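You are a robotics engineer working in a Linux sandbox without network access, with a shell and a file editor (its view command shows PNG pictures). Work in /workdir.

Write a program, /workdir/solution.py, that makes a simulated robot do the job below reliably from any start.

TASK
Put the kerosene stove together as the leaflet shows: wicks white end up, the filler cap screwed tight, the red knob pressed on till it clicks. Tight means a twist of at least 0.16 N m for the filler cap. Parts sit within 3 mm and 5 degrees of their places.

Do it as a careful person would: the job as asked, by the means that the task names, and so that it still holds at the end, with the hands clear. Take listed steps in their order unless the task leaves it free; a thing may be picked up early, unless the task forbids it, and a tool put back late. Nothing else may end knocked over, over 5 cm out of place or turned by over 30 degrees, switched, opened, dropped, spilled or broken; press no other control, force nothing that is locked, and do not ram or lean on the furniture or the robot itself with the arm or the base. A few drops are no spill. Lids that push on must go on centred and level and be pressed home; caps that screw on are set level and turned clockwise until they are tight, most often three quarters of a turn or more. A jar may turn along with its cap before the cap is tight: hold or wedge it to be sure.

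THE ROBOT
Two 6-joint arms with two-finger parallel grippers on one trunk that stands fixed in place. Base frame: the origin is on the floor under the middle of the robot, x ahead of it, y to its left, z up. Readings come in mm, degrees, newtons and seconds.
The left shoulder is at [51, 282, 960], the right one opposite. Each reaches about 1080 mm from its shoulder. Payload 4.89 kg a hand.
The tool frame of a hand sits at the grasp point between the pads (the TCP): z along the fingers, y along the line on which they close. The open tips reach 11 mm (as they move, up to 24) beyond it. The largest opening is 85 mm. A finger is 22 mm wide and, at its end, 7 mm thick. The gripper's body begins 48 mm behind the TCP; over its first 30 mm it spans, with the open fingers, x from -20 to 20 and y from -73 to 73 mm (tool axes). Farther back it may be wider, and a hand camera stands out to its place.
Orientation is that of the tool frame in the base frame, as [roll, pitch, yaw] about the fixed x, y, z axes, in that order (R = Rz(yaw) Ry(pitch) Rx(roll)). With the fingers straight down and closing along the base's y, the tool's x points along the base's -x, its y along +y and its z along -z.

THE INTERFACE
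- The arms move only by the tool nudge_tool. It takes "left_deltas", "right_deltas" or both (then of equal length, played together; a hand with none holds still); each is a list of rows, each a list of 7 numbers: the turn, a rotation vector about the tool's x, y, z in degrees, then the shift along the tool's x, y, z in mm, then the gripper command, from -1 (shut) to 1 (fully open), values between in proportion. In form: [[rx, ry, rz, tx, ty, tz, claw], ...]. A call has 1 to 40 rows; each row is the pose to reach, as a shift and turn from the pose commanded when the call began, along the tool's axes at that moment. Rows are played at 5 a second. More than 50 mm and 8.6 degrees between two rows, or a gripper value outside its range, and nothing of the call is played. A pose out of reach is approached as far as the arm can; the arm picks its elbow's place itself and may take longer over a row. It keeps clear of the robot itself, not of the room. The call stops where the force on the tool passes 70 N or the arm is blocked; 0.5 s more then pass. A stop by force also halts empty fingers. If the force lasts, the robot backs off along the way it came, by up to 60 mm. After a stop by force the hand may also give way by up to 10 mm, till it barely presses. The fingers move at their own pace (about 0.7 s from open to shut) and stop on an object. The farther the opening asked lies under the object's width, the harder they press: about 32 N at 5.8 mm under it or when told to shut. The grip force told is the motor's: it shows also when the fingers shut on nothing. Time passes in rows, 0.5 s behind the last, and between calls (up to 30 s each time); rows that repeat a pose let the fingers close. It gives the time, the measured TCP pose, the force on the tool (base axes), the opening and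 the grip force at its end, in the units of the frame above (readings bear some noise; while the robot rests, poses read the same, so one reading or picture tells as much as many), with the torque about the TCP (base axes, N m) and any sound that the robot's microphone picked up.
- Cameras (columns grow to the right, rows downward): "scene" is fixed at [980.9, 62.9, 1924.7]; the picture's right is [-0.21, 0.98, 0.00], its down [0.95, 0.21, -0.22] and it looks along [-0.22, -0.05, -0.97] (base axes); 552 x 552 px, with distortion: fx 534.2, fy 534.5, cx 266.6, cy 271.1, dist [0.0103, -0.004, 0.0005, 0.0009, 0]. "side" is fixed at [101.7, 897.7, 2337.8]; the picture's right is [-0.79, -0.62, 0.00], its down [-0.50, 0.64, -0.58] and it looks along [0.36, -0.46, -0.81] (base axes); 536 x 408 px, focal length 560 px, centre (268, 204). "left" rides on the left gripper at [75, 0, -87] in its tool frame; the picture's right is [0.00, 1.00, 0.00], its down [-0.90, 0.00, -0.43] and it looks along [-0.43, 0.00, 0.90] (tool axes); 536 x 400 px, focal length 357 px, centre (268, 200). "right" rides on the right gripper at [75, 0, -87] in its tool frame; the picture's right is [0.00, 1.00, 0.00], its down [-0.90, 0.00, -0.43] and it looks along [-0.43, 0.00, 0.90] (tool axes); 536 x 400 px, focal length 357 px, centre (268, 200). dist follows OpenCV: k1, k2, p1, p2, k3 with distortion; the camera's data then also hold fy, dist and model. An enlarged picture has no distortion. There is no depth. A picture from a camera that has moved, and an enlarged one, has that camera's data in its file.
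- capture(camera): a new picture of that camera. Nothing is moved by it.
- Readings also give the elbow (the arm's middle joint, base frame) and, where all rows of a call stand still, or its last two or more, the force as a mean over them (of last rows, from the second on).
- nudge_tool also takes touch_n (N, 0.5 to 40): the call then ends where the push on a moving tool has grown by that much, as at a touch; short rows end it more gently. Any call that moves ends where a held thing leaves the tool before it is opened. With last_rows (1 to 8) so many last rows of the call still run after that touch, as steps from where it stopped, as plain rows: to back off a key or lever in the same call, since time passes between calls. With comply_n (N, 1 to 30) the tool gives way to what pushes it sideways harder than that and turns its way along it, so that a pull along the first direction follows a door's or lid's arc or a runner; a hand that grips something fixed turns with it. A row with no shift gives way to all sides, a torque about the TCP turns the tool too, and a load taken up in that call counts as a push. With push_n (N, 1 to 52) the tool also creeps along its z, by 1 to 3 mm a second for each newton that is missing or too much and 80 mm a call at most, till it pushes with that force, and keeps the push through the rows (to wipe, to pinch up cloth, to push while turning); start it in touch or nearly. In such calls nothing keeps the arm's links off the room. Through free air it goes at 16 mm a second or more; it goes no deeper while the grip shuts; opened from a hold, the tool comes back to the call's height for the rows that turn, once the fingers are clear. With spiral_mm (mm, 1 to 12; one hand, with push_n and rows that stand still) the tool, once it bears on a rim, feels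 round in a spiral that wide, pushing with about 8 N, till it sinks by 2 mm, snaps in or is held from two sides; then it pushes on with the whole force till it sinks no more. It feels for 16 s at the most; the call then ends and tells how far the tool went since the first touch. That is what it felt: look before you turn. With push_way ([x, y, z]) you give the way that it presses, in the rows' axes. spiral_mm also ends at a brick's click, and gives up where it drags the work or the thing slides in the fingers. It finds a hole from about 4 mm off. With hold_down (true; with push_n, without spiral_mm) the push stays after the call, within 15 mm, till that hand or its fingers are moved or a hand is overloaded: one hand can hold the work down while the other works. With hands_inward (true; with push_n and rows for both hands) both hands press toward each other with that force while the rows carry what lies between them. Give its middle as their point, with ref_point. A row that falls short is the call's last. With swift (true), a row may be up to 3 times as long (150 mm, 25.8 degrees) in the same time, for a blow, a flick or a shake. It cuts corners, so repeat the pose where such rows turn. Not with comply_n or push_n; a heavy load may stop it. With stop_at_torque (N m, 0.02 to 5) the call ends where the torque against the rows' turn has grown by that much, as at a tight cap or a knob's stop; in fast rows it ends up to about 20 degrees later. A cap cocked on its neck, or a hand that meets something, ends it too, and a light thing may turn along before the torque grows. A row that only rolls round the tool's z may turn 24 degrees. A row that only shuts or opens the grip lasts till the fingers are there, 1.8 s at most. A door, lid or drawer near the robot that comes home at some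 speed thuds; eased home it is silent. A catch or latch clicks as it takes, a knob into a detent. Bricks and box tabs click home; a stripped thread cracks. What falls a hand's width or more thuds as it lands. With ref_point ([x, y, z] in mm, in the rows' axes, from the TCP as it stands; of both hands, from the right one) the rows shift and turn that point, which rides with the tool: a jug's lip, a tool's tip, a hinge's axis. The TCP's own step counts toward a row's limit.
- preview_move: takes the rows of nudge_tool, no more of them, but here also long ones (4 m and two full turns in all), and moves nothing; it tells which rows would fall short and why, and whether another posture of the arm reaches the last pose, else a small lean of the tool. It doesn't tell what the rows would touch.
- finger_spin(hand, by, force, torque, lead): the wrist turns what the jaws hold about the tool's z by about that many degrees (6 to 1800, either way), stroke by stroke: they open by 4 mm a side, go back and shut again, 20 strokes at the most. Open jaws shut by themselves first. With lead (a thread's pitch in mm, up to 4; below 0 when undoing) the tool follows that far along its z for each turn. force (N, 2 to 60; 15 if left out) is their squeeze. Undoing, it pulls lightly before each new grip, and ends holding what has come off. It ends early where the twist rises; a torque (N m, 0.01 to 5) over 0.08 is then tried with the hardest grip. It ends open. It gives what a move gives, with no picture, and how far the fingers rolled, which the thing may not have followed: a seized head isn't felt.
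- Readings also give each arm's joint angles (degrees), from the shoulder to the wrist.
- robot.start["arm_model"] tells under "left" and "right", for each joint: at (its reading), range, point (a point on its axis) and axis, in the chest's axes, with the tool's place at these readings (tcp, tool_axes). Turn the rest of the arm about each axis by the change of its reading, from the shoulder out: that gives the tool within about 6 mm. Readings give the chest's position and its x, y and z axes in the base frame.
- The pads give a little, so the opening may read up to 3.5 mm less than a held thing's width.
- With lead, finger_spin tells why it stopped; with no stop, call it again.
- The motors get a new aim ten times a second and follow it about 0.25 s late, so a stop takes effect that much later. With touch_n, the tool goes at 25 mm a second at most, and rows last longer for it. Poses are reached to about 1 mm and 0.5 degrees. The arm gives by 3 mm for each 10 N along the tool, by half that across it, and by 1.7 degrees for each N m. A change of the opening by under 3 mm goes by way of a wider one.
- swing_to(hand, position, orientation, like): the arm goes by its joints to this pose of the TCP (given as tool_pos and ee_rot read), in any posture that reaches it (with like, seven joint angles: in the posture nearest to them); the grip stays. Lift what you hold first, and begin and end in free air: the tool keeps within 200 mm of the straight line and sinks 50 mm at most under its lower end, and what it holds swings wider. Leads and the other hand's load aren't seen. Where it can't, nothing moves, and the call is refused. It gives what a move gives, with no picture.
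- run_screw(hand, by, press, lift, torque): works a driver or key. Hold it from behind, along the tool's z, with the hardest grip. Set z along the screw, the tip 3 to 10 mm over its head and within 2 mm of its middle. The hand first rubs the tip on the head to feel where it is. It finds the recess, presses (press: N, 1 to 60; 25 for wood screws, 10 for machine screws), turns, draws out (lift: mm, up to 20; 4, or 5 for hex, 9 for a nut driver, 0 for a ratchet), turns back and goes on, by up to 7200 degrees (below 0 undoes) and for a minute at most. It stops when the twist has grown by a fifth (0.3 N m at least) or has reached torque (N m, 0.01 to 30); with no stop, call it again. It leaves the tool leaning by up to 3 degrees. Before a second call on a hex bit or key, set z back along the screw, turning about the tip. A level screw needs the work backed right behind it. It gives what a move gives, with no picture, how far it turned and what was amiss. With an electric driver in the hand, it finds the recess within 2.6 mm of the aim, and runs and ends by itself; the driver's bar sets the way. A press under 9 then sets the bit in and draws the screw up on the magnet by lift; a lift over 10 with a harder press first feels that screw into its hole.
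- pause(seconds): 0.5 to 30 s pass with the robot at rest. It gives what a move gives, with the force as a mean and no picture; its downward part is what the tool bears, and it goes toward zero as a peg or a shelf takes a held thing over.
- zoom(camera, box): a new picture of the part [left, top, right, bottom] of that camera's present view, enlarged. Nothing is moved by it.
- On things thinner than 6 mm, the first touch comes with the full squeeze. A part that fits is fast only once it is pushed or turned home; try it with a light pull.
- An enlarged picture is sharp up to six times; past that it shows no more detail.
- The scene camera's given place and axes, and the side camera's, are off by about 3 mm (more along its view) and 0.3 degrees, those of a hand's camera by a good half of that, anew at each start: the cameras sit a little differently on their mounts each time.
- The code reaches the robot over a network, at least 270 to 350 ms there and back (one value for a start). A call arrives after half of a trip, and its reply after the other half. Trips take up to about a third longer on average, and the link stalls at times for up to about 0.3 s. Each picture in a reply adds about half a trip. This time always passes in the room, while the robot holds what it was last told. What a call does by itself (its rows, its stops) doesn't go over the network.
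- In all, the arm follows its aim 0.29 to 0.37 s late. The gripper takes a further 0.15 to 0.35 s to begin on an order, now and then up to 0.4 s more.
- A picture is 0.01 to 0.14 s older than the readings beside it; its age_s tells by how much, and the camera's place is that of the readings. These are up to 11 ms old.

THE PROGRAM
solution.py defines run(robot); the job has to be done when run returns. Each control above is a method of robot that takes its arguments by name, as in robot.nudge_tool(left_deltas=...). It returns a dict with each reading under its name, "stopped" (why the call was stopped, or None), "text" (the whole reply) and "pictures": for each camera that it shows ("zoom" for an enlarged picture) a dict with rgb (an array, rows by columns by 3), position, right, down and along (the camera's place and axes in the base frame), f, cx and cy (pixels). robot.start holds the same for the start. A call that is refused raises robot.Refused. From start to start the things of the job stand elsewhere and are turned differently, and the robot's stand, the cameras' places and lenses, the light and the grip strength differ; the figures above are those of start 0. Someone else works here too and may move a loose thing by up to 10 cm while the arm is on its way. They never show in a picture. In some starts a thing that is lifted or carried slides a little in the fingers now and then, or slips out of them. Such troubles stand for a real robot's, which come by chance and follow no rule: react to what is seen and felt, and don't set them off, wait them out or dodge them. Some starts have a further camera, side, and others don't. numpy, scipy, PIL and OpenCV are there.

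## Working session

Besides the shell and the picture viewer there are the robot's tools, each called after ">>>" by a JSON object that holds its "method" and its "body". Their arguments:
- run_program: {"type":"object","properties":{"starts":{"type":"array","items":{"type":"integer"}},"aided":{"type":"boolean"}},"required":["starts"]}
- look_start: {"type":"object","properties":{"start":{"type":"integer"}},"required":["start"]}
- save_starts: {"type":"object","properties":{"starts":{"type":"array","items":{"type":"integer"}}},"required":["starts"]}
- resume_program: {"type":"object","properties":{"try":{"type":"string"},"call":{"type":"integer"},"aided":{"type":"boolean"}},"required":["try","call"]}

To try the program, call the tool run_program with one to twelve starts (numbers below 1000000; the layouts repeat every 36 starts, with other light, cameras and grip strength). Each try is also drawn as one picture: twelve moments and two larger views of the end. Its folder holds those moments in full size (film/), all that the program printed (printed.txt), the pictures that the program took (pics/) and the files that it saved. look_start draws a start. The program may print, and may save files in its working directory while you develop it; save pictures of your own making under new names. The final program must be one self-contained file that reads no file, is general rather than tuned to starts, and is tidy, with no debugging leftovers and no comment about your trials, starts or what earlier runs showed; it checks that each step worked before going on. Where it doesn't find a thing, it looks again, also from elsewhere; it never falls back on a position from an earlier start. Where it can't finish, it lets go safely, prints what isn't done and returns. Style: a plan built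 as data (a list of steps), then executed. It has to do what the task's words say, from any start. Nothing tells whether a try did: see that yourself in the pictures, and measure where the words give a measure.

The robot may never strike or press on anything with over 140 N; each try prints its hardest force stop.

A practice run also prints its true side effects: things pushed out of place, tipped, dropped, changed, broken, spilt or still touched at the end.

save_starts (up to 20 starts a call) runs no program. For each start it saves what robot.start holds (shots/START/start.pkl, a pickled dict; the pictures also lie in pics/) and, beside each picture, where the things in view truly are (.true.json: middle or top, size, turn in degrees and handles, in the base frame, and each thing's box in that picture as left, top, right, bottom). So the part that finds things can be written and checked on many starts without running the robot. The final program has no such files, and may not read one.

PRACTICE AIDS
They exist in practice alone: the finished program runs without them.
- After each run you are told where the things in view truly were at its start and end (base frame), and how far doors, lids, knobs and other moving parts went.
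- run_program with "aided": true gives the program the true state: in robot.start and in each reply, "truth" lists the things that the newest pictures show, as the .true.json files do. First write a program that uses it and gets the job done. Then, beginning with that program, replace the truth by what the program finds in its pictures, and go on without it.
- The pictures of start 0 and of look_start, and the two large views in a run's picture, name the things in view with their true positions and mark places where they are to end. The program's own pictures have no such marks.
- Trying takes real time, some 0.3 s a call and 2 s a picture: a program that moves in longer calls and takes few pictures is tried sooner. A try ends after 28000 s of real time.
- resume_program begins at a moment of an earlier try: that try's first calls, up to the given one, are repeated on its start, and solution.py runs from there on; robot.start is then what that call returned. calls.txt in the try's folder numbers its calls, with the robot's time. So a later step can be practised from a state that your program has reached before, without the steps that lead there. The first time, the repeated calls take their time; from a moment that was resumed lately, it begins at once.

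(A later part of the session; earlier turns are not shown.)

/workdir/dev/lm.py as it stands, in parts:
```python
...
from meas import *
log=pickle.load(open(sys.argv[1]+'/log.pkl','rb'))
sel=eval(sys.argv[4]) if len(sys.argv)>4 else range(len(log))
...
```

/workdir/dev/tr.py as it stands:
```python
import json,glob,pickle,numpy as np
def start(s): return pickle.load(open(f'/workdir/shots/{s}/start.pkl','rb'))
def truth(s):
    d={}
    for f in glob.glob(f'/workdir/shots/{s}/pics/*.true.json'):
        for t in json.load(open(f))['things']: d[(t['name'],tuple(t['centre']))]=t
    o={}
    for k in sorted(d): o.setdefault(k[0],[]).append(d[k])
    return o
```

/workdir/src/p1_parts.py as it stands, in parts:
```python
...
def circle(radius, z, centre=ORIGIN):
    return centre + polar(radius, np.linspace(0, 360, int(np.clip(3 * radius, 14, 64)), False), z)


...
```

```bash
cd /workdir; cat src/p3_arm.py
```

```text
# ------------------------------------------------------------------------------------- the arms

CAMERA_MOUNT = Pose(np.array([75.0, 0.0, -87.0]),
                    np.array([[0, 1, 0], [-0.9025, 0, -0.4306], [-0.4306, 0, 0.9025]]).T)
PICTURE = np.array([536.0, 400.0])
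FOCAL = 357.4


def tool_axes(heading, tilt=0.0):
    """Fingers down but leaning towards the heading, the camera on the side they lean away from."""
    return rotation(heading * UP) @ rotation([0, -tilt, 0]) @ np.diag([-1.0, 1.0, -1.0])


def tip_reach(gap):
    """How far the finger tips stand out beyond the tool's grasp point."""
    return float(np.interp(gap, [30, 56, 85], [24, 20, 11]))


def hand_bodies(gap):
    """The hand as convex bodies in its own frame, the two finger pads first."""
    half, tip = gap / 2, tip_reach(gap)
    pad = [(half, tip), (half + 7, tip), (half + 7, tip - 6), (half + 14, tip - 13),
           (half + 14, tip - 39), (half, tip - 39)]
    link = [(half + 3, tip - 39), (half + 14, tip - 36), (half + 30, tip - 46),
            (max(63, half + 31), -68), (35, -80), (8, -60)]

    def box(y, low, high):
        return [(-y, low), (y, low), (y, high), (-y, high)]

    sections = [(np.multiply(shape, (side, 1)), (-width, width))
                for shape, width in ((pad, 11), (link, 19)) for side in (1, -1)]
    sections += [(box(30, -80, -48), (-20, 20)), (box(38, -300, -78), (-38, 38)),
                 (box(16, -120, -80), (66, 101)), (box(12, -126, -100), (38, 66)),
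                 (box(20, -124, -82), (-54, -28))]
    return [np.array([[(x, y, z) for y, z in shape] for x in xs], float) for shape, xs in sections]


@lru_cache(maxsize=None)
def hand_points(gap):
    """Points on the hand's surface: those of the pads, and all the others."""
    clouds = []
    for near, far in hand_bodies(gap):
        rim = np.vstack([np.linspace(a, b, int(np.linalg.norm(b - a) / 9) + 1, False)
                         for a, b in zip(near, np.roll(near, 1, 0))])
        depth = far[0] - near[0]
        clouds.append(np.vstack([rim + share * depth for share in np.linspace(0, 1, 4)]))
    return np.vstack(clouds[:2]), np.vstack(clouds[2:])


class Arm:
    """One arm: where it is, where it was told to be, and what it holds."""

    def __init__(self, robot, name):
        self.robot, self.name, self.side = robot, name, 1 if name == 'left' else -1
        self.base = np.array([60.0, 420.0 * self.side, 960.0])
        self.read(robot.start)
        self.aim, self.gap = self.pose, min(self.opening, 85.0)
        self.biases, self.bias = [], np.zeros(3)
        self.mount_error, self.calibrated = Pose(ORIGIN), False
        self.load, self.hold = None, None

    def read(self, reply):
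        angles = reply[f'{self.name}_ee_rot']
        self.pose = Pose(np.array(reply[f'{self.name}_tool_pos'], float),
                         Rotation.from_euler('xyz', angles, degrees=True).as_matrix())
        self.force = np.array(reply[f'{self.name}_force'], float)
        self.opening = float(reply[f'{self.name}_finger_gap'])
        return reply

    def plane(self, tool):
        """The heading of the arm's plane for that tool pose, and the reach it has to spare."""
        wrist = tool.p - 242 * tool.R[:, 2] - self.base
        heading = bearing(wrist) + self.side * np.degrees(np.arcsin(min(134 / flat(wrist), 1)))
        normal = polar(1.0, heading + 90)
        joint = wrist - 100 * unit(np.cross(tool.R[:, 2], normal))
        return heading, 817 - np.linalg.norm(joint - (joint @ normal) * normal)

    def move(self, *poses, gap=None, step=35.0, rest=1, **guards):
        """Goes through the poses in straight lines. Tells why it stopped early, if it did."""
        self.gap = self.gap if gap is None else gap
        path = [self.aim]
        for pose in poses:
            start = path[-1]
            turn = np.linalg.norm(rotation_vector(start.R.T @ pose.R))
            count = int(np.ceil(max(np.linalg.norm(pose.p - start.p) / step, turn / 7.5)))
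            path += [start.towards(pose, (k + 1) / count) for k in range(count)]
        path = path[1:] + [path[-1]] * max(rest, len(path) == 1)
        for first in range(0, len(path), 40):
            stopped = self.play(path[first:first + 40], guards)
            if stopped:
                return stopped
        return None

    def play(self, path, guards):
        steps = [self.aim.inverse() @ pose for pose in path]
        rows = [[*map(float, rotation_vector(step.R)), *map(float, step.p), self.gap / 42.5 - 1]
                for step in steps]
        self.reply = self.read(self.robot.nudge_tool(**{f'{self.name}_deltas': rows}, **guards))
        travelled = np.linalg.norm(path[-1].p - self.aim.p)
        if self.reply['stopped'] and len(guards) == 1 and 'touch_n' in guards:
            way = path[-1].p - self.aim.p
            share = np.clip((self.pose.p - self.aim.p) @ way / max(way @ way, 1e-6), 0, 1)
            self.aim = self.aim.towards(path[-1], share)
        elif self.reply['stopped'] or 'push_n' in guards or flat(self.pose.p - path[-1].p) > 8:
            self.aim = self.pose
        elif travelled > 20 and np.linalg.norm(self.force) < 1.8:
            self.aim = path[-1].towards(self.pose, 0.3)
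        else:
            self.aim = path[-1]
        return self.reply['stopped']

    def rise(self, by, **options):
        return self.move(self.aim.shifted(by * UP), **options)

    def correct(self, target):
        """Moves by as much as the tool is off the target, whatever its load makes it sag."""
        turn = target.R @ self.pose.R.T
        return self.move(Pose(self.aim.p + target.p - self.pose.p, turn @ self.aim.R), step=8)

    def look(self, points=None):
        """A picture from the hand's camera, enlarged to these points if any are given."""
        zoom = 1.0
        if points is not None:
            local = (self.pose @ CAMERA_MOUNT).inverse()(points)
            pixels = PICTURE / 2 + FOCAL * local[:, :2] / np.maximum(local[:, 2:], 30)
            low, high = np.clip([pixels.min(0) - 10, pixels.max(0) + 10], 0, PICTURE)
            zoom = min(4.0, (PICTURE / np.maximum(high - low, 1)).min())
        if zoom < 1.2:
            picture = self.robot.capture(camera=self.name)['pictures'][self.name]
        else:
            corner = np.clip((low + high - PICTURE / zoom) / 2, 0, PICTURE - PICTURE / zoom)
            box = [int(v) for v in (*corner, *(corner + PICTURE / zoom))]
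            picture = self.robot.zoom(camera=self.name, box=box)['pictures']['zoom']
        view = View(picture, self)
        if not self.calibrated:
            self.biases.append(view.told.p - self.pose(CAMERA_MOUNT.p))
            self.bias = np.mean(self.biases, 0)
        self.pose = view.told.shifted(-self.bias) @ CAMERA_MOUNT.inverse()
        view.hide(self.bodies())
        return view

    def bodies(self):
        return [self.pose(body.reshape(-1, 3)) for body in hand_bodies(self.opening)]

    def viewpoint(self, point, distance, offset, tilt):
        """The tool pose that faces the camera to a point, leaning as much more as the reach asks."""
        for lean in range(tilt, 66, 5):
            axes = tool_axes(bearing(point - self.base) + offset, lean)
            tool = Pose(point - axes @ CAMERA_MOUNT([0, 0, distance]), axes)
            if self.plane(tool)[1] > 15:
                break
        return tool

    def parking(self):
        return Pose(np.array([400.0, 330.0 * self.side, 1040.0]), tool_axes(0))


# ------------------------------------------------------------------------------ planning a grasp

def holds(kind, tilts):
    """Tool poses, in the part's frame, that hold it."""
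    grip = kind.grip
    for tilt in tilts:
        sine, cosine = np.sin(np.radians(tilt)), np.cos(np.radians(tilt))
        ahead, height = grip.offset[0], max(grip.tips, grip.floor + 1 + 11 * sine)
        if grip.offset[1]:
            # A wall is pinched only so deep that the links behind the pads pass over its rim.
            depth = min(kind.height - grip.tips, 42 * cosine - 20 * sine - 3)
            ahead, height = (depth + 11 * sine) * sine / cosine / 2, kind.height - depth
        axes = tool_axes(0, tilt)
        for aside in {grip.offset[1], -grip.offset[1]}:
            yield tilt, Pose(np.array([ahead, aside, height]) - tip_reach(grip.width) * axes[:, 2], axes)


class Clutter:
    """What the hand has to keep clear of."""

    def __init__(self, things, table):
        self.table = table
        self.solids = [(thing, solid, solid.summit(thing.pose))
                       for thing in things for solid in thing.kind.solids]

    def crowding(self, tool, gap, target):
        """A cost for all that the hand comes near to; only the pads may be at the target."""
        pads, others = (tool(points) for points in hand_points(gap))
        whole = np.vstack([pads, others])
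        rooms = [3 * (others[:, 2].min() - self.table)]
        for thing, solid, top in self.solids:
            points = others if thing is target else whole
            points = points[points[:, 2] < top + 4]
            if len(points):
                aside, above = solid.beside(points, thing.pose), 3 * (points[:, 2] - top)
                rooms.append(np.maximum(aside, above).min())
        rooms = np.array(rooms)
        return (1.5 * np.maximum(10 - rooms, 0) + 60 * (rooms < 1)).sum()

    def headroom(self, points):
        """How far these points have to rise to pass well over everything."""
        needs = [self.table + 12 - points[:, 2].min()]
        for thing, solid, top in self.solids:
            low = points[points[:, 2] < top + 60]
            over = low[solid.beside(low, thing.pose, hollow=False) < 20]
            if len(over):
                needs.append(top + 14 - over[:, 2].min())
        return max(needs)


def best_tool(arm, frames, hold, gap, clutter, target, lift):
    """Of these equal poses of a part, the one that the arm holds best: (cost, tool pose)."""
    options = []
    for frame in frames:
        tool = frame @ hold
        heading, spare = arm.plane(tool)
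        spare = min(spare, arm.plane(tool.shifted(lift * UP))[1])
        off = abs(wrap(bearing(tool.R[:, 1]) - 90 - heading))
        if spare > 3 and off < 115:
            options.append((0.08 * off + 0.3 * max(off - 60, 0) + 0.4 * max(25 - spare, 0), tool))
    best = (np.inf, None)
    for cost, tool in sorted(options, key=lambda option: option[0]):
        if cost < best[0]:
            best = min(best, (cost + clutter.crowding(tool, gap, target), tool), key=lambda o: o[0])
    return best


def turned(kind, pose):
    """The poses of a part that differ only by a turn that does not matter to a grip or a seat."""
    return [pose @ standing(ORIGIN, yaw) for yaw in range(0, 360, 90 if kind is RING else 10)]
```

```bash
cd /workdir; cat src/p4_job.py; cat dev/hook.py; cat build.sh
```

```text
# -------------------------------------------------------------------------------------- the job

@dataclass(frozen=True)
class Seat:
    """Where a part belongs on the tank."""
    kind: Kind
    place: np.ndarray           # of its foot, in the tank's frame
    entry: float                # how much higher its foot meets the seat's edge
    fasten: Callable = None     # what is done once it bears on the seat
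    peg: bool = False           # whether the hand may feel round for the hole


class Job:
    LOOSE = (TANK, SHIELD, RING, WICK_BLOCK, POST_BLOCK, KNOB, CAP, SPREADER, OUTER, INNER)
    STORES = {WICK_BLOCK: (WICK, WICK_STORE), POST_BLOCK: (POST, POST_STORE)}

    def __init__(self, robot):
        self.robot = robot
        self.arms = [Arm(robot, 'left'), Arm(robot, 'right')]
        self.table, self.edge, self.scene_error = USUAL_TABLE_HEIGHT, None, np.zeros(3)
        self.things = [Thing(kind) for kind in self.LOOSE]
        self.tank = self.things[0]
        self.things += [Thing(kind, on=block) for block in self.things if block.kind in self.STORES
                        for kind, places in [self.STORES[block.kind]] for _ in places]

    def other(self, arm):
        return self.arms[arm is self.arms[0]]

    def placed(self):
        """The things whose place is known and that are not in a hand."""
        held = [arm.load for arm in self.arms]
        return [thing for thing in self.things if thing.pose and thing not in held and thing.on not in
                [load for load in held if load]]

    def clutter(self):
        return Clutter(self.placed(), self.table)

    def relocate(self, thing, pose):
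        """Notes a new place for a thing and for all that it bears."""
        borne = [other for other in self.things if other.on is thing]
        for index, other in enumerate(borne):
            if thing.pose:
                other.pose = pose @ thing.pose.inverse() @ other.pose
            else:
                other.pose = pose @ standing(self.STORES[thing.kind][1][index])
        thing.pose = pose

    # -- getting about

    def travel(self, arm, goal, gap=None, raised=False):
        """Up as far as the things on the way ask, across, and carefully down to the goal."""
        other = self.other(arm)
        if min(flat(arm.aim.towards(goal, share).p - other.pose.p) for share in (0.5, 0.75, 1)) < 175:
            self.park(other)
        gap = arm.gap if gap is None else gap
        points = np.vstack(hand_points(round(arm.opening if arm.load else max(gap, arm.gap))))
        if arm.load:
            points = np.vstack([points, arm.hold(arm.load.kind.points())])
        clutter, start = self.clutter(), arm.aim
        way = [start.towards(goal, share) for share in np.linspace(0, 1, 8 + int(flat(goal.p - start.p) / 25))]
        floors = [pose.p[2] + clutter.headroom(pose(points)) for pose in way]
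        if raised:
            goal = goal.shifted(max(floors[-1] - goal.p[2], 0) * UP)
        above = [pose.shifted(max(max(floors) - pose.p[2], 0) * UP) for pose in (start, goal)]
        tight = bool(floors[-1] > goal.p[2] + 1)
        self.expect_free(arm, arm.move(*above, *[goal][tight:], gap=gap, step=30 if arm.load else 45))
        if tight:
            self.expect_free(arm, arm.move(goal, step=5, touch_n=5))

    def expect_free(self, arm, stopped):
        if stopped:
            raise Trouble(f'the {arm.name} hand was stopped on its way: {stopped}')

    def park(self, arm):
        if np.linalg.norm(arm.aim.p - arm.parking().p) > 20:
            self.travel(arm, arm.parking(), raised=True)

    def watch(self, arm):
        """Takes the idle hand to where its camera sees the stove from the side."""
        axes = tool_axes(-60 * arm.side, 33)
        goal = Pose(self.tank.pose.p + 150 * UP - axes @ CAMERA_MOUNT([0, 0, 450]), axes)
        if np.linalg.norm(arm.aim.p - goal.p) > 25:
            self.travel(arm, goal, gap=85)

    # -- finding things

    def survey(self):
        """Finds in the fixed camera all that stands loose on the table."""
        for arm in self.arms:
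            self.park(arm)
        view = View(self.robot.capture(camera='scene')['pictures']['scene'])
        view.told = view.told.shifted(-self.scene_error)
        survey, found = Survey(view, self.table), []
        self.edge = survey.edge
        for thing in self.things:
            if thing.on is None and all(thing is not arm.load for arm in self.arms):
                score, pose = survey.find(thing.kind, found)
                if score < 0.55:
                    continue
                if thing.pose and thing.kind.symmetry == 180 and abs(wrap(pose.yaw - thing.pose.yaw)) > 90:
                    pose = pose @ standing(ORIGIN, 180)
                self.relocate(thing, pose)
                found.append(thing)
        missing = [thing.kind.name for thing in self.things if thing.on is None and thing not in found]
        if missing:
            raise Trouble('not found: ' + ', '.join(missing))

    def match(self, thing, views, floor=-np.inf):
        """Sets a thing's outline against pictures, leaving out what the hands and others cover."""
        for view in views:
            near = flat(thing.pose.p - view.camera.p)
            covers = [other for other in self.things if other.pose and other is not thing and
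                      (other.on is thing or any(other is arm.load for arm in self.arms)
                       or other is not thing.on and other is not self.tank
                       and flat(other.pose.p - view.camera.p) < near - 8)]
            hands = [arm for arm in self.arms if arm is view.arm or
                     (arm.pose.p - view.camera.p) @ view.camera.R[:, 2] > 200]
            bodies = [body for cover in covers + hands for body in cover.bodies()]
            view.hide([body for body in bodies if ((body - view.camera.p) @ view.camera.R[:, 2]).min() > 5
                       or view.arm and len(body) == 12])
        return Match(thing.kind, views, floor)

    def measure_standing(self, thing, views, reach):
        """Fits the place of a thing that stands on the table or in a block. Tells if it is there."""
        pose, in_block = thing.pose, thing.on is not None
        match = self.match(thing, views, thing.on.pose.p[2] + thing.on.kind.height if in_block else -np.inf)
        turn = 4 if thing.kind.symmetry else 0
        if in_block:
            lean = np.degrees(6 / thing.kind.height)
            pose = match.search(pose, lattice(rx=(lean, lean / 8), ry=(lean, lean / 8)), pose.p, 0.7)
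            pose = match.refine(pose, (0.5, 0.5, 0, 2, 2, 0), pose.p, (1.2, 0.6))
        else:
            motions = lattice(x=(reach, 1.5), y=(reach, 1.5), rz=(turn * (reach > 5), 1))
            pose = match.search(pose, motions, pose.p, 1.0)
            pose = match.refine(pose, (3, 3, 0, 0, 0, turn / 2), pose.p)
        there = match.support(pose) > 0.5
        if there:
            self.relocate(thing, pose)
        return there

    def calibrate(self, arm):
        """Finds how the hand's camera sits on its mount, from several views of the tank."""
        first, views, poses = not any(each.calibrated for each in self.arms), [], []
        seen_from_above = self.tank.pose
        self.park(self.other(arm))
        for distance, offset, tilt in ((300, 0, 0), (215, -50, 0), (195, 0, 25), (215, 50, 0), (0, 0, 0)):
            if distance:
                goal = arm.viewpoint(self.tank.pose.p + 100 * UP, distance, offset, tilt)
                self.travel(arm, goal, gap=85, raised=True)
            else:
                self.watch(arm)
            views.append(arm.look(self.tank.pose(TANK.solids[0].points()[24:] + 25 * UP)))
            if not self.measure_standing(self.tank, views[-1:], 9 if poses else 27):
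                raise Trouble('the tank is not where it was')
            poses.append(self.tank.pose)
        start, amounts = poses[0], np.zeros(10)

        def apply(x):
            arm.mount_error = Pose(3 * x[:3], rotation(0.3 * x[3:6]))
            return moved(start, np.array([*(10 * x[6:9]), 0, 0, 2 * x[9]]), start.p)

        for reach in (1.0, 0.8, 0.6):
            sightings = [seen for view, pose in zip(views, poses)
                         for seen in Match(TANK, [view]).sightings(pose, reach)]
            amounts = least_squares(lambda x: np.append(Match.misses(apply(x), sightings), 0.7 * x),
                                    amounts, loss='soft_l1' if reach == 1 else 'cauchy', f_scale=0.4).x
            poses = [apply(amounts)] * len(views)
        if min(Match(TANK, [view]).support(poses[0]) for view in views) < 0.6:
            arm.mount_error = Pose(ORIGIN)
            raise Trouble('the views of the tank do not agree')
        arm.calibrated = True
        if first:
            error = seen_from_above.p - poses[0].p
            self.table, self.scene_error = poses[0].p[2], self.scene_error + error * [1, 1, 0]
            for thing in self.things:
                thing.pose = thing.pose.shifted(-error)
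        self.relocate(self.tank, poses[0])

    def calibrate_cameras(self):
        for arm in sorted(self.arms, key=lambda arm: flat(self.tank.pose.p - arm.base)):
            if not arm.calibrated:
                self.calibrate(arm)

    # -- taking things up and putting them down

    def plan_grasp(self, thing, goal, tilts, lift, arms=None):
        """The arm and tool pose that suit both a thing's place and its goal, or None."""
        kind, clutter, best = thing.kind, self.clutter(), (np.inf, None)
        at_goal = Clutter([other for other in self.placed() if other is not thing], self.table)
        for arm in arms or self.arms:
            for tilt, hold in holds(kind, tilts):
                cost = 0.3 * tilt + 0.02 * flat(thing.pose.p - arm.base)
                if cost > best[0]:
                    break
                frames = turned(kind, thing.pose)
                if kind is TANK:
                    frames = [frame for frame in frames if np.isfinite(best_tool(
                        arm, [goal @ thing.pose.inverse() @ frame], hold, 50, clutter, thing, lift)[0])]
                else:
                    cost += best_tool(arm, turned(kind, goal), hold, kind.grip.release, at_goal, thing, 110)[0]
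                more, tool = best_tool(arm, frames, hold, kind.grip.approach, clutter, thing, lift)
                if cost + more < best[0]:
                    best = cost + more, (arm, tool, tilt)
        return best[1] if best[0] < 130 else None

    def grasp(self, thing, goal, tilts, lift):
        """Looks at a thing from close by, then grips it. Gives the arm that holds it."""
        kind, grip = thing.kind, thing.kind.grip
        plan = self.plan_grasp(thing, goal, tilts, lift)
        if plan is None:
            raise Trouble(f'no way to grip the {kind.name}')
        arm, tool, tilt = plan
        hover = max(kind.height - grip.tips, 0) + 25
        for _ in range(3):
            before = thing.pose
            self.travel(arm, tool.shifted(hover * UP), gap=grip.approach)
            views = [arm.look()]
            if not all(self.measure_standing(each, views, 12) for each in (thing.on, thing) if each):
                raise Trouble(f'the {kind.name} is not where it was')
            if flat(thing.pose.p - before.p) < 7:
                break
            tool = thing.pose @ before.inverse() @ tool
        tool = (self.plan_grasp(thing, goal, [tilt], lift, [arm]) or plan)[1]
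        self.expect_free(arm, arm.move(tool.shifted((hover - 12) * UP), step=20, rest=0))
        if arm.move(tool, step=5, touch_n=5) and arm.pose.p[2] > tool.p[2] + 1.5:
            raise Trouble(f'the fingers met something above the {kind.name}')
        seen = arm.pose.inverse() @ thing.pose
        arm.move(gap=0, rest=2)
        if not -2 < arm.opening - grip.width < 3 + 0.05 * tilt:
            arm.move(gap=grip.approach)
            raise Trouble(f'the fingers did not close on the {kind.name}')
        pinch = (tool.inverse() @ thing.pose).p[1]
        arm.load, arm.hold = thing, Pose(np.array([seen.p[0], pinch, seen.p[2]]), seen.R)
        return arm

    def let_go(self, arm):
        """Opens the fingers and draws them up and off the thing."""
        thing, grip = arm.load, arm.load.kind.grip
        self.relocate(thing, arm.pose @ arm.hold)
        arm.aim = Pose(arm.pose.p, arm.aim.R)
        arm.load = None
        arm.move(gap=grip.release, rest=2)
        arm.rise(thing.kind.height - grip.tips + 25, step=12)

    def slide(self, thing, goal, tilts):
        """Carries a thing to another place on the table, just clear of the top."""
        arm = self.grasp(thing, goal, tilts, 10)
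        lift = 12 if thing is self.tank else 7
        end = (goal @ thing.pose.inverse() @ arm.aim).shifted(lift * UP)
        self.expect_free(arm, arm.rise(lift, step=3))
        self.expect_free(arm, arm.move(end, step=8))
        arm.rise(-lift, step=2)
        self.let_go(arm)
        self.relocate(thing, goal)
        if not self.measure_standing(thing, [arm.look()], 12):
            raise Trouble(f'the {thing.kind.name} is not where it was set down')

    def free_places(self, thing, places):
        """Which places a thing can be slid to in a straight line, leaving room for the fingers."""
        radius, start = thing.kind.radius, thing.pose.p
        free = places[:, 0] > min(self.edge + radius + 8, start[0] - 1)
        ways = start + np.linspace(0, 1, 12)[:, None, None] * (places - start)
        for other in self.placed():
            if other is not thing and other.on is None:
                now = other.room(start) - 1
                free &= other.room(places) > min(radius + 32, now)
                free &= (other.room(ways) > min(radius + 12, now)).all(0)
        return places[free]

    def bring_tank(self):
        """Moves and turns the tank, if need be, so that both hands reach it well."""
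        def strain(places):
            return sum(np.maximum(flat(places - arm.base) - 865, 0) ** 2 for arm in self.arms) ** 0.5

        def neck_reach(pose):
            return min(flat(pose(NECK) - arm.base) for arm in self.arms)

        nearest = min(self.arms, key=lambda arm: flat(self.tank.pose.p - arm.base))
        if not nearest.calibrated:
            self.calibrate(nearest)
        capped = any(thing.kind is CAP and thing.on is self.tank for thing in self.things)
        for _ in range(3):
            pose = self.tank.pose
            places = self.free_places(self.tank, pose.p + lattice(x=(200, 8), y=(200, 8))[:, :3])
            place = places[(strain(places) + 0.1 * flat(places - pose.p)).argmin()]
            if strain(pose.p) - strain(place) < 20 or strain(pose.p) < 35:
                place = pose.p
            goals = [standing(place, pose.yaw + turn) for turn in sorted(range(-170, 180, 10), key=abs)]
            goal = next((goal for goal in goals if capped or neck_reach(goal) < 875), goals[0])
            if goal is goals[0] and place is pose.p:
                return
            if not self.plan_grasp(self.tank, goal, TANK.grip.tilts, 10):
                goal = goals[0] if place is not pose.p else pose.towards(goal, 0.5)
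            self.slide(self.tank, goal, TANK.grip.tilts)

    def fetch(self, thing):
        """Slides a thing that is too far for a good grip towards the nearer arm."""
        base = min((arm.base for arm in self.arms), key=lambda base: flat(thing.pose.p - base))
        places = self.free_places(thing, thing.pose.p + lattice(x=(200, 8), y=(200, 8))[:, :3])
        cost = np.maximum(flat(places - base), 900) + 0.3 * flat(places - thing.pose.p)
        self.slide(thing, Pose(places[cost.argmin()], thing.pose.R), STEEP_TILTS)

    # -- fitting a part

    def seat_pose(self, seat):
        return self.tank.pose @ standing(seat.place)

    def both_views(self, arm, seat, pose):
        """Pictures of a part and its seat from the working hand and from the side."""
        around = self.seat_pose(seat)(circle(32, seat.entry))
        points = np.vstack([pose(seat.kind.points()), around])
        return [each.look(points) for each in (arm, self.other(arm))]

    def check_tank(self, views):
        match = self.match(self.tank, views)
        pose = match.refine(self.tank.pose, (1, 1, 0, 0, 0, 0.4), self.tank.pose.p, (1.5, 0.8))
        if match.support(pose) < 0.5:
            raise Trouble('the tank is not where it was')
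        self.relocate(self.tank, pose)

    def measure_free(self, thing, views, pivot, floor=-np.inf):
        """Fits all five freedoms of a part near its expected pose. Tells how well it fits."""
        match, pose = self.match(thing, views, floor), thing.pose
        freedom = (3, 3, 3, 3, 3, 2 * bool(thing.kind.symmetry))
        fits = [match.refine(pose, freedom, pivot, (1.5, 0.8, 0.5))]
        if match.support(fits[0]) < 0.75:
            lean = np.degrees(1.5 / max(thing.kind.height, thing.kind.radius, 30))
            motions = lattice(x=(3, 1.5), y=(3, 1.5), z=(12, 1.5), rx=(5 * lean, lean), ry=(5 * lean, lean))
            fits.append(match.refine(match.search(pose, motions, pivot, 1.0), freedom, pivot, (1.5, 0.8, 0.5)))
        support, pose = max(((match.support(fit), fit) for fit in fits), key=lambda entry: entry[0])
        if support > 0.45:
            thing.pose = pose
        return support > 0.45

    def tool_over(self, arm, seat, height, choose=False):
        """The tool pose that has the held part upright and that high over its seat."""
        frames, hold = turned(seat.kind, self.seat_pose(seat)), arm.hold.inverse()
        if choose:
            tool = best_tool(arm, frames, hold, seat.kind.grip.release, self.clutter(), arm.load, 110)[1]
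            if tool is None:
                raise Trouble(f'the seat of the {seat.kind.name} is out of reach')
        elif seat.kind.symmetry:
            tool = min((frame @ hold for frame in frames), key=lambda t: -np.trace(t.R.T @ arm.pose.R))
        else:
            tool = standing(frames[0].p, (arm.pose @ arm.hold).yaw) @ hold
        return tool.shifted(height * UP)

    def align(self, arm, seat, height):
        """Brings the held part, as the cameras see it, straight over its seat."""
        thing = arm.load
        for _ in range(4):
            thing.pose = arm.pose @ arm.hold
            views = self.both_views(arm, seat, thing.pose)
            self.check_tank(views)
            if not self.measure_free(thing, views, arm.pose([0, 0, 15])):
                raise Trouble(f'the {thing.kind.name} is not seen in the hand')
            arm.hold = arm.pose.inverse() @ thing.pose
            off, lean = flat(thing.pose.p - self.seat_pose(seat).p), thing.pose.lean
            for _ in range(3):
                part = arm.pose @ arm.hold
                if flat(part.p - self.seat_pose(seat).p) < 0.55 and part.lean < 0.8 and not (
                        seat.kind.symmetry and abs(wrap(4 * (part.yaw - self.tank.pose.yaw))) > 1.2):
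                    break
                self.expect_free(arm, arm.correct(self.tool_over(arm, seat, height)))
            if off < 3 and lean < 3:
                return

    def height_over(self, arm, seat):
        return (arm.pose @ arm.hold).p[2] - self.seat_pose(seat).p[2]

    def lower(self, arm, seat, force=3.0):
        """Down until it bears on something. Tells how high over its seat the part is then."""
        arm.rise(-self.height_over(arm, seat) - 4, step=1.5, rest=0, touch_n=force)
        return self.height_over(arm, seat)

    def push_home(self, arm, seat):
        height = self.lower(arm, seat, 5 if seat.kind is POST else 3)
        if height > 2:
            height = self.lower(arm, seat, 4 if seat.peg else 2)
        if height > 2 and seat.peg:
            down = [float(v) for v in arm.aim.R.T @ -UP]
            arm.move(rest=3, push_n=8, spiral_mm=4, push_way=down)
            height = self.lower(arm, seat, 4)
        return height < 2

    def click_on(self, arm, seat):
        """Presses the knob down its spindle until it snaps."""
        self.lower(arm, seat)
        for _ in range(12):
            if 'snap' in arm.reply['text'] or 'click' in arm.reply['text']:
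                return True
            if arm.force[2] > 22:
                break
            arm.rise(-2.5, step=2.5, rest=1)
        return False

    def screw_on(self, arm, seat):
        """Sets the cap on its neck and turns it until it is tight."""
        if self.lower(arm, seat) > 6.5:
            return False
        for _ in range(4):
            reply = arm.read(self.robot.finger_spin(hand=arm.name, by=720, force=20, torque=0.25, lead=1.5))
            arm.aim, arm.gap, arm.reply = arm.pose, arm.opening, reply
            if 'torque asked' in reply['text']:
                return True
        return False

    def fit(self, seat):
        """Takes a part, sets it on its seat, and checks that it sits there."""
        kind = seat.kind
        thing = min((thing for thing in self.things if thing.kind is kind and thing.on is not self.tank),
                    key=lambda thing: thing.pose.p[0] + 0.3 * abs(thing.pose.p[1]))
        lift = self.seat_pose(seat).p[2] + seat.entry + 15 - thing.pose.p[2]
        if kind.grip.offset[1] and not self.plan_grasp(thing, self.seat_pose(seat), kind.grip.tilts, lift):
            self.fetch(thing)
        arm = self.grasp(thing, self.seat_pose(seat), kind.grip.tilts, lift)
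        self.expect_free(arm, arm.rise(thing.on.kind.height + 2 if thing.on else 10, step=6, rest=0))
        thing.on = None
        around = self.seat_pose(seat)(np.vstack([circle(r, 0) for r in np.linspace(1, kind.radius - 20, 4)]))
        hover = self.clutter().headroom(around) if kind in (OUTER, SHIELD) else 0
        heights = [hover, seat.entry + 9] if hover > seat.entry + 30 else [seat.entry + 12]
        self.travel(arm, self.tool_over(arm, seat, heights[0], choose=True))
        self.watch(self.other(arm))
        for height in heights:
            if self.height_over(arm, seat) > height + 10:
                self.expect_free(arm, arm.rise(height - self.height_over(arm, seat), step=5, touch_n=3))
            self.align(arm, seat, height)
        for _ in range(4):
            if (seat.fasten or Job.push_home)(self, arm, seat):
                break
            arm.rise(seat.entry + 9 - self.height_over(arm, seat) + arm.pose.p[2] - arm.aim.p[2], step=4)
            self.align(arm, seat, heights[-1])
        else:
            raise Trouble(f'the {kind.name} does not go onto its seat')
        self.let_go(arm)
        thing.on, goal = self.tank, self.seat_pose(seat)
        thing.pose = goal
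        views = self.both_views(arm, seat, goal)
        self.check_tank(views)
        goal = self.seat_pose(seat)
        seen = self.measure_free(thing, views, goal.p, goal.p[2] + seat.entry * (kind in (WICK, POST, SPREADER)))
        if not seen or np.linalg.norm(thing.pose.p - goal.p) > 2.5 or thing.pose.lean > 3.5:
            raise Trouble(f'the {kind.name} does not sit right')

    def clear_hands(self):
        for arm in self.arms:
            self.park(arm)


@dataclass(frozen=True)
class Step:
    title: str
    action: Callable
    arguments: tuple = ()


def fitting(title, *seat, **options):
    return Step(title, Job.fit, (Seat(*seat, **options),))


PLAN = [
    Step('find the parts', Job.survey),
    Step('bring the tank within reach', Job.bring_tank),
    Step('calibrate the hand cameras', Job.calibrate_cameras),
    fitting('press the red knob on', KNOB, SPINDLE + 81.2 * UP, 12.3, Job.click_on),
    fitting('screw the filler cap on', CAP, NECK + 79.7 * UP, 9.6, Job.screw_on),
    Step('bring the tank within reach', Job.bring_tank),
    *(fitting(f'put wick {k + 1} in', WICK, hole + 85 * UP, 15.3, peg=True) for k, hole in enumerate(WICK_HOLES)),
    fitting('set the inner chimney on', INNER, 100.3 * UP, 7.7),
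    fitting('set the flame spreader on', SPREADER, 167.3 * UP, 8.0),
    fitting('set the outer chimney on', OUTER, 85.0 * UP, 15.3),
    fitting('set the heat shield on', SHIELD, 75.0 * UP, 10.0),
    *(fitting(f'put post {k + 1} in', POST, socket + 75 * UP, 30.0, peg=True) for k, socket in enumerate(SOCKETS)),
    fitting('lay the pan support on', RING, 211.0 * UP, 10.0),
    Step('take the hands away', Job.clear_hands),
]


def run(robot):
    job = Job(robot)
    for step in PLAN:
        try:
            step.action(job, *step.arguments)
        except Trouble as trouble:
            print(f'Not done: {step.title} ({trouble}).')
            return


# ===== practice logging (not part of the final program) =====
import pickle, time, traceback
np.set_printoptions(suppress=True, precision=1, linewidth=200)
LOG = []; T0 = time.time(); CTX = {'step': ''}
def _f(p): return f'[{p.p[0]:.1f} {p.p[1]:.1f} {p.p[2]:.1f} lean {p.lean:.1f} yaw {p.yaw:.1f}]'
_play = Arm.play
def play(self, path, guards):
    r = _play(self, path, guards); rep = self.reply
    extra = [l[:150] for l in rep['text'].split('\n') if l and not l.startswith(('left_', 'right_', 'time_s', 'chest', 'left joints', 'right joints'))]
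    extra = ' | '.join(extra).replace("stopped: the force on the tool changed by as much as was asked; the commanded pose now lies on the row's line, as far along as the tool got", 'TOUCH')
    CTX['n'] = CTX.get('n', 0) + 1
    print(f"   .{self.name[0]} t{rep['time_s']:.0f} rows {len(path)} {self.pose.p} e{self.pose.p - path[-1].p} F{self.force} gap {self.opening} {list(guards) or ''} {extra}")
    return r
Arm.play = play
_vinit = View.__init__
def vinit(self, picture, arm=None):
    _vinit(self, picture, arm); self.id = len(LOG)
    ok, jpg = cv2.imencode('.png', self.rgb)
    LOG.append(dict(step=CTX['step'], png=jpg, pic={k: v for k, v in picture.items() if k != 'rgb'}, arm=arm and arm.name, fits=[]))
View.__init__ = vinit
_support = Match.support
def support(self, pose):
    s = _support(self, pose)
    for v in self.views:
        LOG[v.id]['fits'].append(dict(kind=self.kind.name, p=pose.p, R=pose.R, s=s, floor=self.floor, views=[w.id for w in self.views], hidden=np.packbits(v.hidden), cam=(v.camera.p, v.camera.R),
            pix=np.vstack([np.zeros((0, 2))] + [t[2] for t in Match(self.kind, [v], self.floor).traces(pose)]).astype('f4')))
    print(f'   see {self.kind.name} {[v.id for v in self.views]} {s:.2f} {_f(pose)}')
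    return s
Match.support = support
def wrapm(name, after):
    f = getattr(Job, name)
    def g(self, *a, **k):
        r = f(self, *a, **k); after(self, r, *a, **k); return r
    setattr(Job, name, g)
wrapm('calibrate', lambda j, r, arm: print('  CAL', arm.name, arm.bias, arm.mount_error.p, rotation_vector(arm.mount_error.R).round(2).tolist(), _f(j.tank.pose), 'scene', j.scene_error))
wrapm('grasp', lambda j, r, t, *a, **k: print('  GRASP', t.kind.name, r.name, f'head {bearing(r.pose.R[:,1])-90:.0f} tilt {180-r.pose.lean:.0f} gap {r.opening} hold', r.hold.p))
_mf = Job.measure_free
def mf(self, thing, views, pivot, *a, **k):
    b = thing.pose; r = _mf(self, thing, views, pivot, *a, **k); arm = views[0].arm; R = tool_axes(bearing(arm.pose.R[:, 1]) - 90) @ np.diag([-1, 1, -1])
    print('  FREE', thing.kind.name, 'held' if arm.load else 'seated', r, 'd', (thing.pose.p - b.p) @ R, 'turn', rotation_vector(thing.pose.R @ b.R.T) @ R)
    return r
Job.measure_free = mf
def _wrapstep(step):
    def act(job, *a):
        CTX['step'] = step.title; CTX['job'] = job
        print(f'== {step.title} ({time.time() - T0:.0f}s real)')
        return step.action(job, *a)
    return Step(step.title, act, step.arguments)
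PLAN = [_wrapstep(s) for s in PLAN]
_run = run
def run(robot):
    try:
        _run(robot)
    except Exception:
        print(traceback.format_exc()[-1500:])
    pickle.dump(LOG, open('log.pkl', 'wb'))
    print(f'END {time.time() - T0:.0f}s real, {len(LOG)} pictures, {CTX.get("n")} moves')
#!/bin/bash
cd /workdir; cat src/p1_parts.py src/p2_sight.py src/p3_arm.py src/p4_job.py > solution.py
[ "$1" = final ] || cat dev/hook.py $2 >> solution.py
python -c "import ast;ast.parse(open('solution.py').read())" && wc -l solution.py
```

```bash
cd /workdir; cat dev/meas.py | sed -n 40,70p; cat > dev/lv.py <<'EOF'
# view log pictures: lv.py RUN ids(py expr) [cols] [scale] [raw]
import sys, pickle, glob, cv2, numpy as np
run = sys.argv[1]
d = glob.glob(f'/workdir/runs/{int(run):03d}_*')[0] if run.isdigit() else run
L = pickle.load(open(d + '/log.pkl', 'rb'))
ids = eval(sys.argv[2]); ids = [ids] if isinstance(ids, int) else list(ids)
cols = int(sys.argv[3]) if len(sys.argv) > 3 else 2
sc = float(sys.argv[4]) if len(sys.argv) > 4 else 1.5
raw = len(sys.argv) > 5
ims = []
for i in ids:
    e = L[i]; im = cv2.imdecode(e['png'], 1)[..., ::-1].copy()
    h, w = im.shape[:2]; s = sc * 536 / w
    im = cv2.resize(im, None, fx=s, fy=s, interpolation=cv2.INTER_CUBIC)
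    txt = f"{i % len(L)} {e['arm']} "
    last = {}
    for f in e['fits']: last[f['kind']] = f
    for n, f in enumerate(last.values()):
        txt += f"{f['kind'][:6]} {f['s']:.2f} "
        if raw: continue
        col = [(0, 255, 255), (255, 0, 255), (0, 255, 0)][n % 3]
        for p in f['pix']:
            cv2.circle(im, tuple(int(v) for v in np.round(((p + .5) * s - .5) * 16)), 16, col, -1, cv2.LINE_AA, 4)
    if last and not raw:
        hid = np.unpackbits(f['hidden'])[:h * w].reshape(h, w)
        cs, _ = cv2.findContours(cv2.resize(hid, im.shape[1::-1], interpolation=cv2.INTER_NEAREST), cv2.RETR_LIST, cv2.CHAIN_APPROX_SIMPLE)
        cv2.drawContours(im, cs, -1, (255, 128, 0), 1)
    cv2.putText(im, txt, (4, 14), 0, 0.5, (0, 0, 0), 3); cv2.putText(im, txt, (4, 14), 0, 0.5, (255, 255, 255), 1)
    ims.append(im)
H = max(i.shape[0] for i in ims); W = max(i.shape[1] for i in ims)
rows = -(-len(ims) // cols); out = np.zeros((rows * H, min(cols, len(ims)) * W, 3), np.uint8)
for k, im in enumerate(ims):
    y, x = k // cols * H, k % cols * W; out[y:y + im.shape[0], x:x + im.shape[1]] = im
cv2.imwrite('/tmp/v.png', out); print(out.shape)
EOF
python dev/lv.py 14 "[1,4,5,6]" 2 1.4; cat runs/014_start0/printed.txt | cut -c1-220
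```

```text
            uv=np.vstack(UV);N=np.vstack(N);N/=np.linalg.norm(N,axis=1,keepdims=True)
            sc=v.f/np.linalg.norm(np.vstack(C).mean(0)-v.p)
            e,ok=edges(v,uv,N,max(1.5,w*sc));obs.append((e,N,ok))
        def res(x,sep=False):
            p={**par,**dict(zip(free,x))}
            r=[((v.proj(np.vstack(model(p,v)),he(p))-e)*N).sum(1)[ok] for v,(e,N,ok) in zip(views,obs)]
            return r if sep else np.concatenate(r)
        o=least_squares(res,[par.get(k,0.) for k in free],loss='cauchy',f_scale=0.3 if w<1.1 else 1,max_nfev=25,x_scale='jac')
        par.update(zip(free,o.x))
    if verbose:
        print({k:round(float(par[k]),3) for k in free});print('med res',[round(float(np.median(np.abs(r))),2) for r in res(o.x,True)])
    if draw:
        ims=[]
        for v in views:
            im=cv2.resize(v.rgb,None,fx=2,fy=2,interpolation=cv2.INTER_CUBIC)
            for u in v.proj(np.vstack(model(par,v)),he(par)): cv2.circle(im,tuple(np.round((u+0.5)*2-0.5).astype(int)),1,(255,0,255),-1)
            ims.append(im)
        par['ims']=ims
    return par
def save(ims,name,cols=2,scale=1):
    ims=list(ims)
    while len(ims)%cols: ims.append(ims[0]*0)
    W=np.vstack([np.hstack(ims[i:i+cols]) for i in range(0,len(ims),cols)])
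    cv2.imwrite(name,cv2.resize(W,None,fx=scale,fy=scale,interpolation=cv2.INTER_AREA)[...,::-1])
(1120, 1500, 3)
== find the parts (0s real)
   .l t2 rows 7 [ 400.9  329.3 1039.1] e[ 0.9 -0.7 -0.9] F[ 0.3  0.8 -0.3] gap 85.4  
   .r t4 rows 5 [ 400.8 -330.4 1041.5] e[ 0.8 -0.4  1.5] F[0.1 0.2 0.3] gap 85.2  
== bring the tank within reach (8s real)
   .l t14 rows 13 [ 805.4   66.2 1024.6] e[-0.9  0.3  0.8] F[-0.2 -0.9 -0.5] gap 85.4  
   see tank [1] 0.92 [841.8 44.6 740.0 lean 0.0 yaw 176.7]
   .l t20 rows 9 [838.4  62.4 946.5] e[ 0.9  0.8 -0.5] F[-0.4 -1.   0.3] gap 85.4  
   see tank [2] 0.84 [840.9 44.4 740.0 lean 0.0 yaw 176.7]
   .l t24 rows 10 [799.7  64.4 916.4] e[ 0.   0.2 -0.5] F[-0.5 -0.3  0.1] gap 85.4  
   see tank [3] 0.81 [841.4 44.6 740.0 lean 0.0 yaw 176.8]
   .l t28 rows 10 [824.5  37.8 947.3] e[-0.9  0.4  0.3] F[-0.2  0.  -0.7] gap 85.4  
   see tank [4] 0.88 [841.9 45.2 740.0 lean 0.0 yaw 176.7]
   .l t33 rows 14 [ 706.   280.4 1092.7] e[ 0.8 -1.6 -0.3] F[ 0.5  0.3 -0.3] gap 85.4  
   see tank [5] 0.85 [841.5 44.4 740.0 lean 0.0 yaw 176.7]
   see tank [1] 0.93 [841.0 45.3 739.1 lean 0.0 yaw 176.6]
   see tank [2] 0.87 [841.0 45.3 739.1 lean 0.0 yaw 176.6]
   see tank [3] 0.84 [841.0 45.3 739.1 lean 0.0 yaw 176.6]
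   see tank [4] 0.91 [841.0 45.3 739.1 lean 0.0 yaw 176.6]
   see tank [5] 0.84 [841.0 45.3 739.1 lean 0.0 yaw 176.6]
  CAL left [ 1.  -1.   0.5] [ 0.9 -0.8 -0.2] [0.06, -0.11, 0.03] [841.0 45.3 739.1 lean 0.0 yaw 176.6] scene [14.2 -2.6  0. ]
== calibrate the hand cameras (22s real)
   .l t37 rows 12 [ 399.5  330.1 1039.4] e[-0.5  0.1 -0.6] F[1.  0.  0.5] gap 85.4  
   .r t41 rows 14 [ 781.2    9.6 1018. ] e[0.3 0.1 0.6] F[-0.1 -0.7 -0.9] gap 85.2  
   see tank [6] 0.43 [839.8 45.1 739.1 lean 0.0 yaw 176.6]
Not done: calibrate the hand cameras (the tank is not where it was).
END 33s real, 7 pictures, 9 moves
```

View /tmp/v.png

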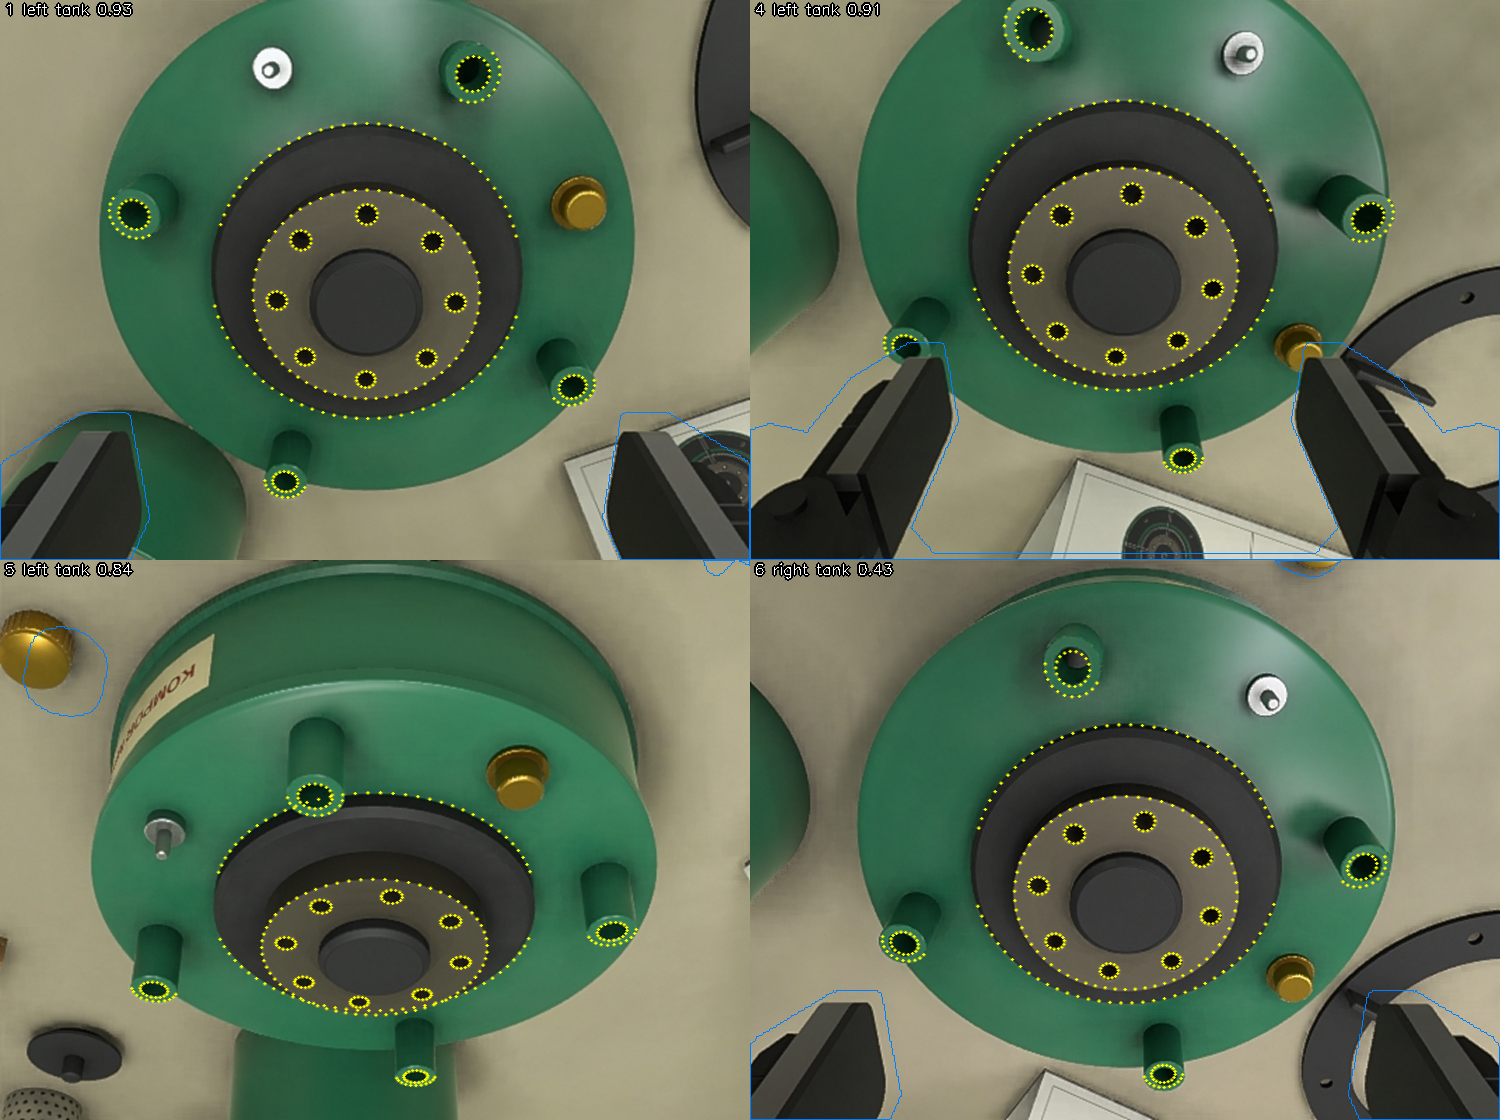

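```bash
cd /workdir; cat dev/t1.py; python dev/t1.py "range(20)" 2>&1 | cut -c1-260 | tail -45
```

```text
import sys,time
from tr import *
from meas import save
exec(open('../src/p1_parts.py').read()+open('../src/p2_sight.py').read())
names={'tank':'stove tank'}
ims=[];out={}
for s in eval(sys.argv[1]):
    t0=time.time();v=View(start(s)['pictures']['scene']);S=Survey(v,740.);T=truth(s);found=[];txt=f'{s} edge {S.edge}'
    im=cv2.resize(v.rgb,None,fx=2,fy=2,interpolation=cv2.INTER_CUBIC)
    for k in(TANK,SHIELD,RING,WICK_BLOCK,POST_BLOCK,KNOB,CAP,SPREADER,OUTER,INNER):
        sc,p=S.find(k,found);found.append(Thing(k,p));t=T.get(names.get(k.name,k.name))
        sc2,_=S.find(k,found) if len(sys.argv)>2 else (0,0)
        txt+=f' | {k.name[:6]} {sc:.2f}'+(f'/{sc2:.2f}' if sc2 else '')+(f' {(p.p[:2]-t[0]["centre"][:2]).astype(int)}' if t else '')+(f' {wrap(p.yaw-t[0]["yaw"]+90):.0f}' if k is TANK else '')
        for u in v.project(p(np.vstack(k.outline(p.inverse()(v.told.p))))): cv2.circle(im,tuple(np.round(u*2+.5).astype(int)),1,(255,0,255),-1)
    out[s]=(S.edge,{t.kind.name:(t.pose.p,t.pose.yaw) for t in found})
    c=v.project(np.array([850,-50,740.]))*2;M=np.float32([[1,0,450-c[0]],[0,1,330-c[1]]])
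    ims.append(cv2.warpAffine(im,M,(900,660)));print(txt,f'{time.time()-t0:.1f}s')
save(ims,'../pics/a.png',4,0.55);pickle.dump(out,open('lay.pkl','wb'))
Traceback (most recent call last):
  File "/workdir/dev/t1.py", line 4, in <module>
    exec(open('../src/p1_parts.py').read()+open('../src/p2_sight.py').read())
         ~~~~^^^^^^^^^^^^^^^^^^^^^^
FileNotFoundError: [Errno 2] No such file or directory: '../src/p1_parts.py'
```

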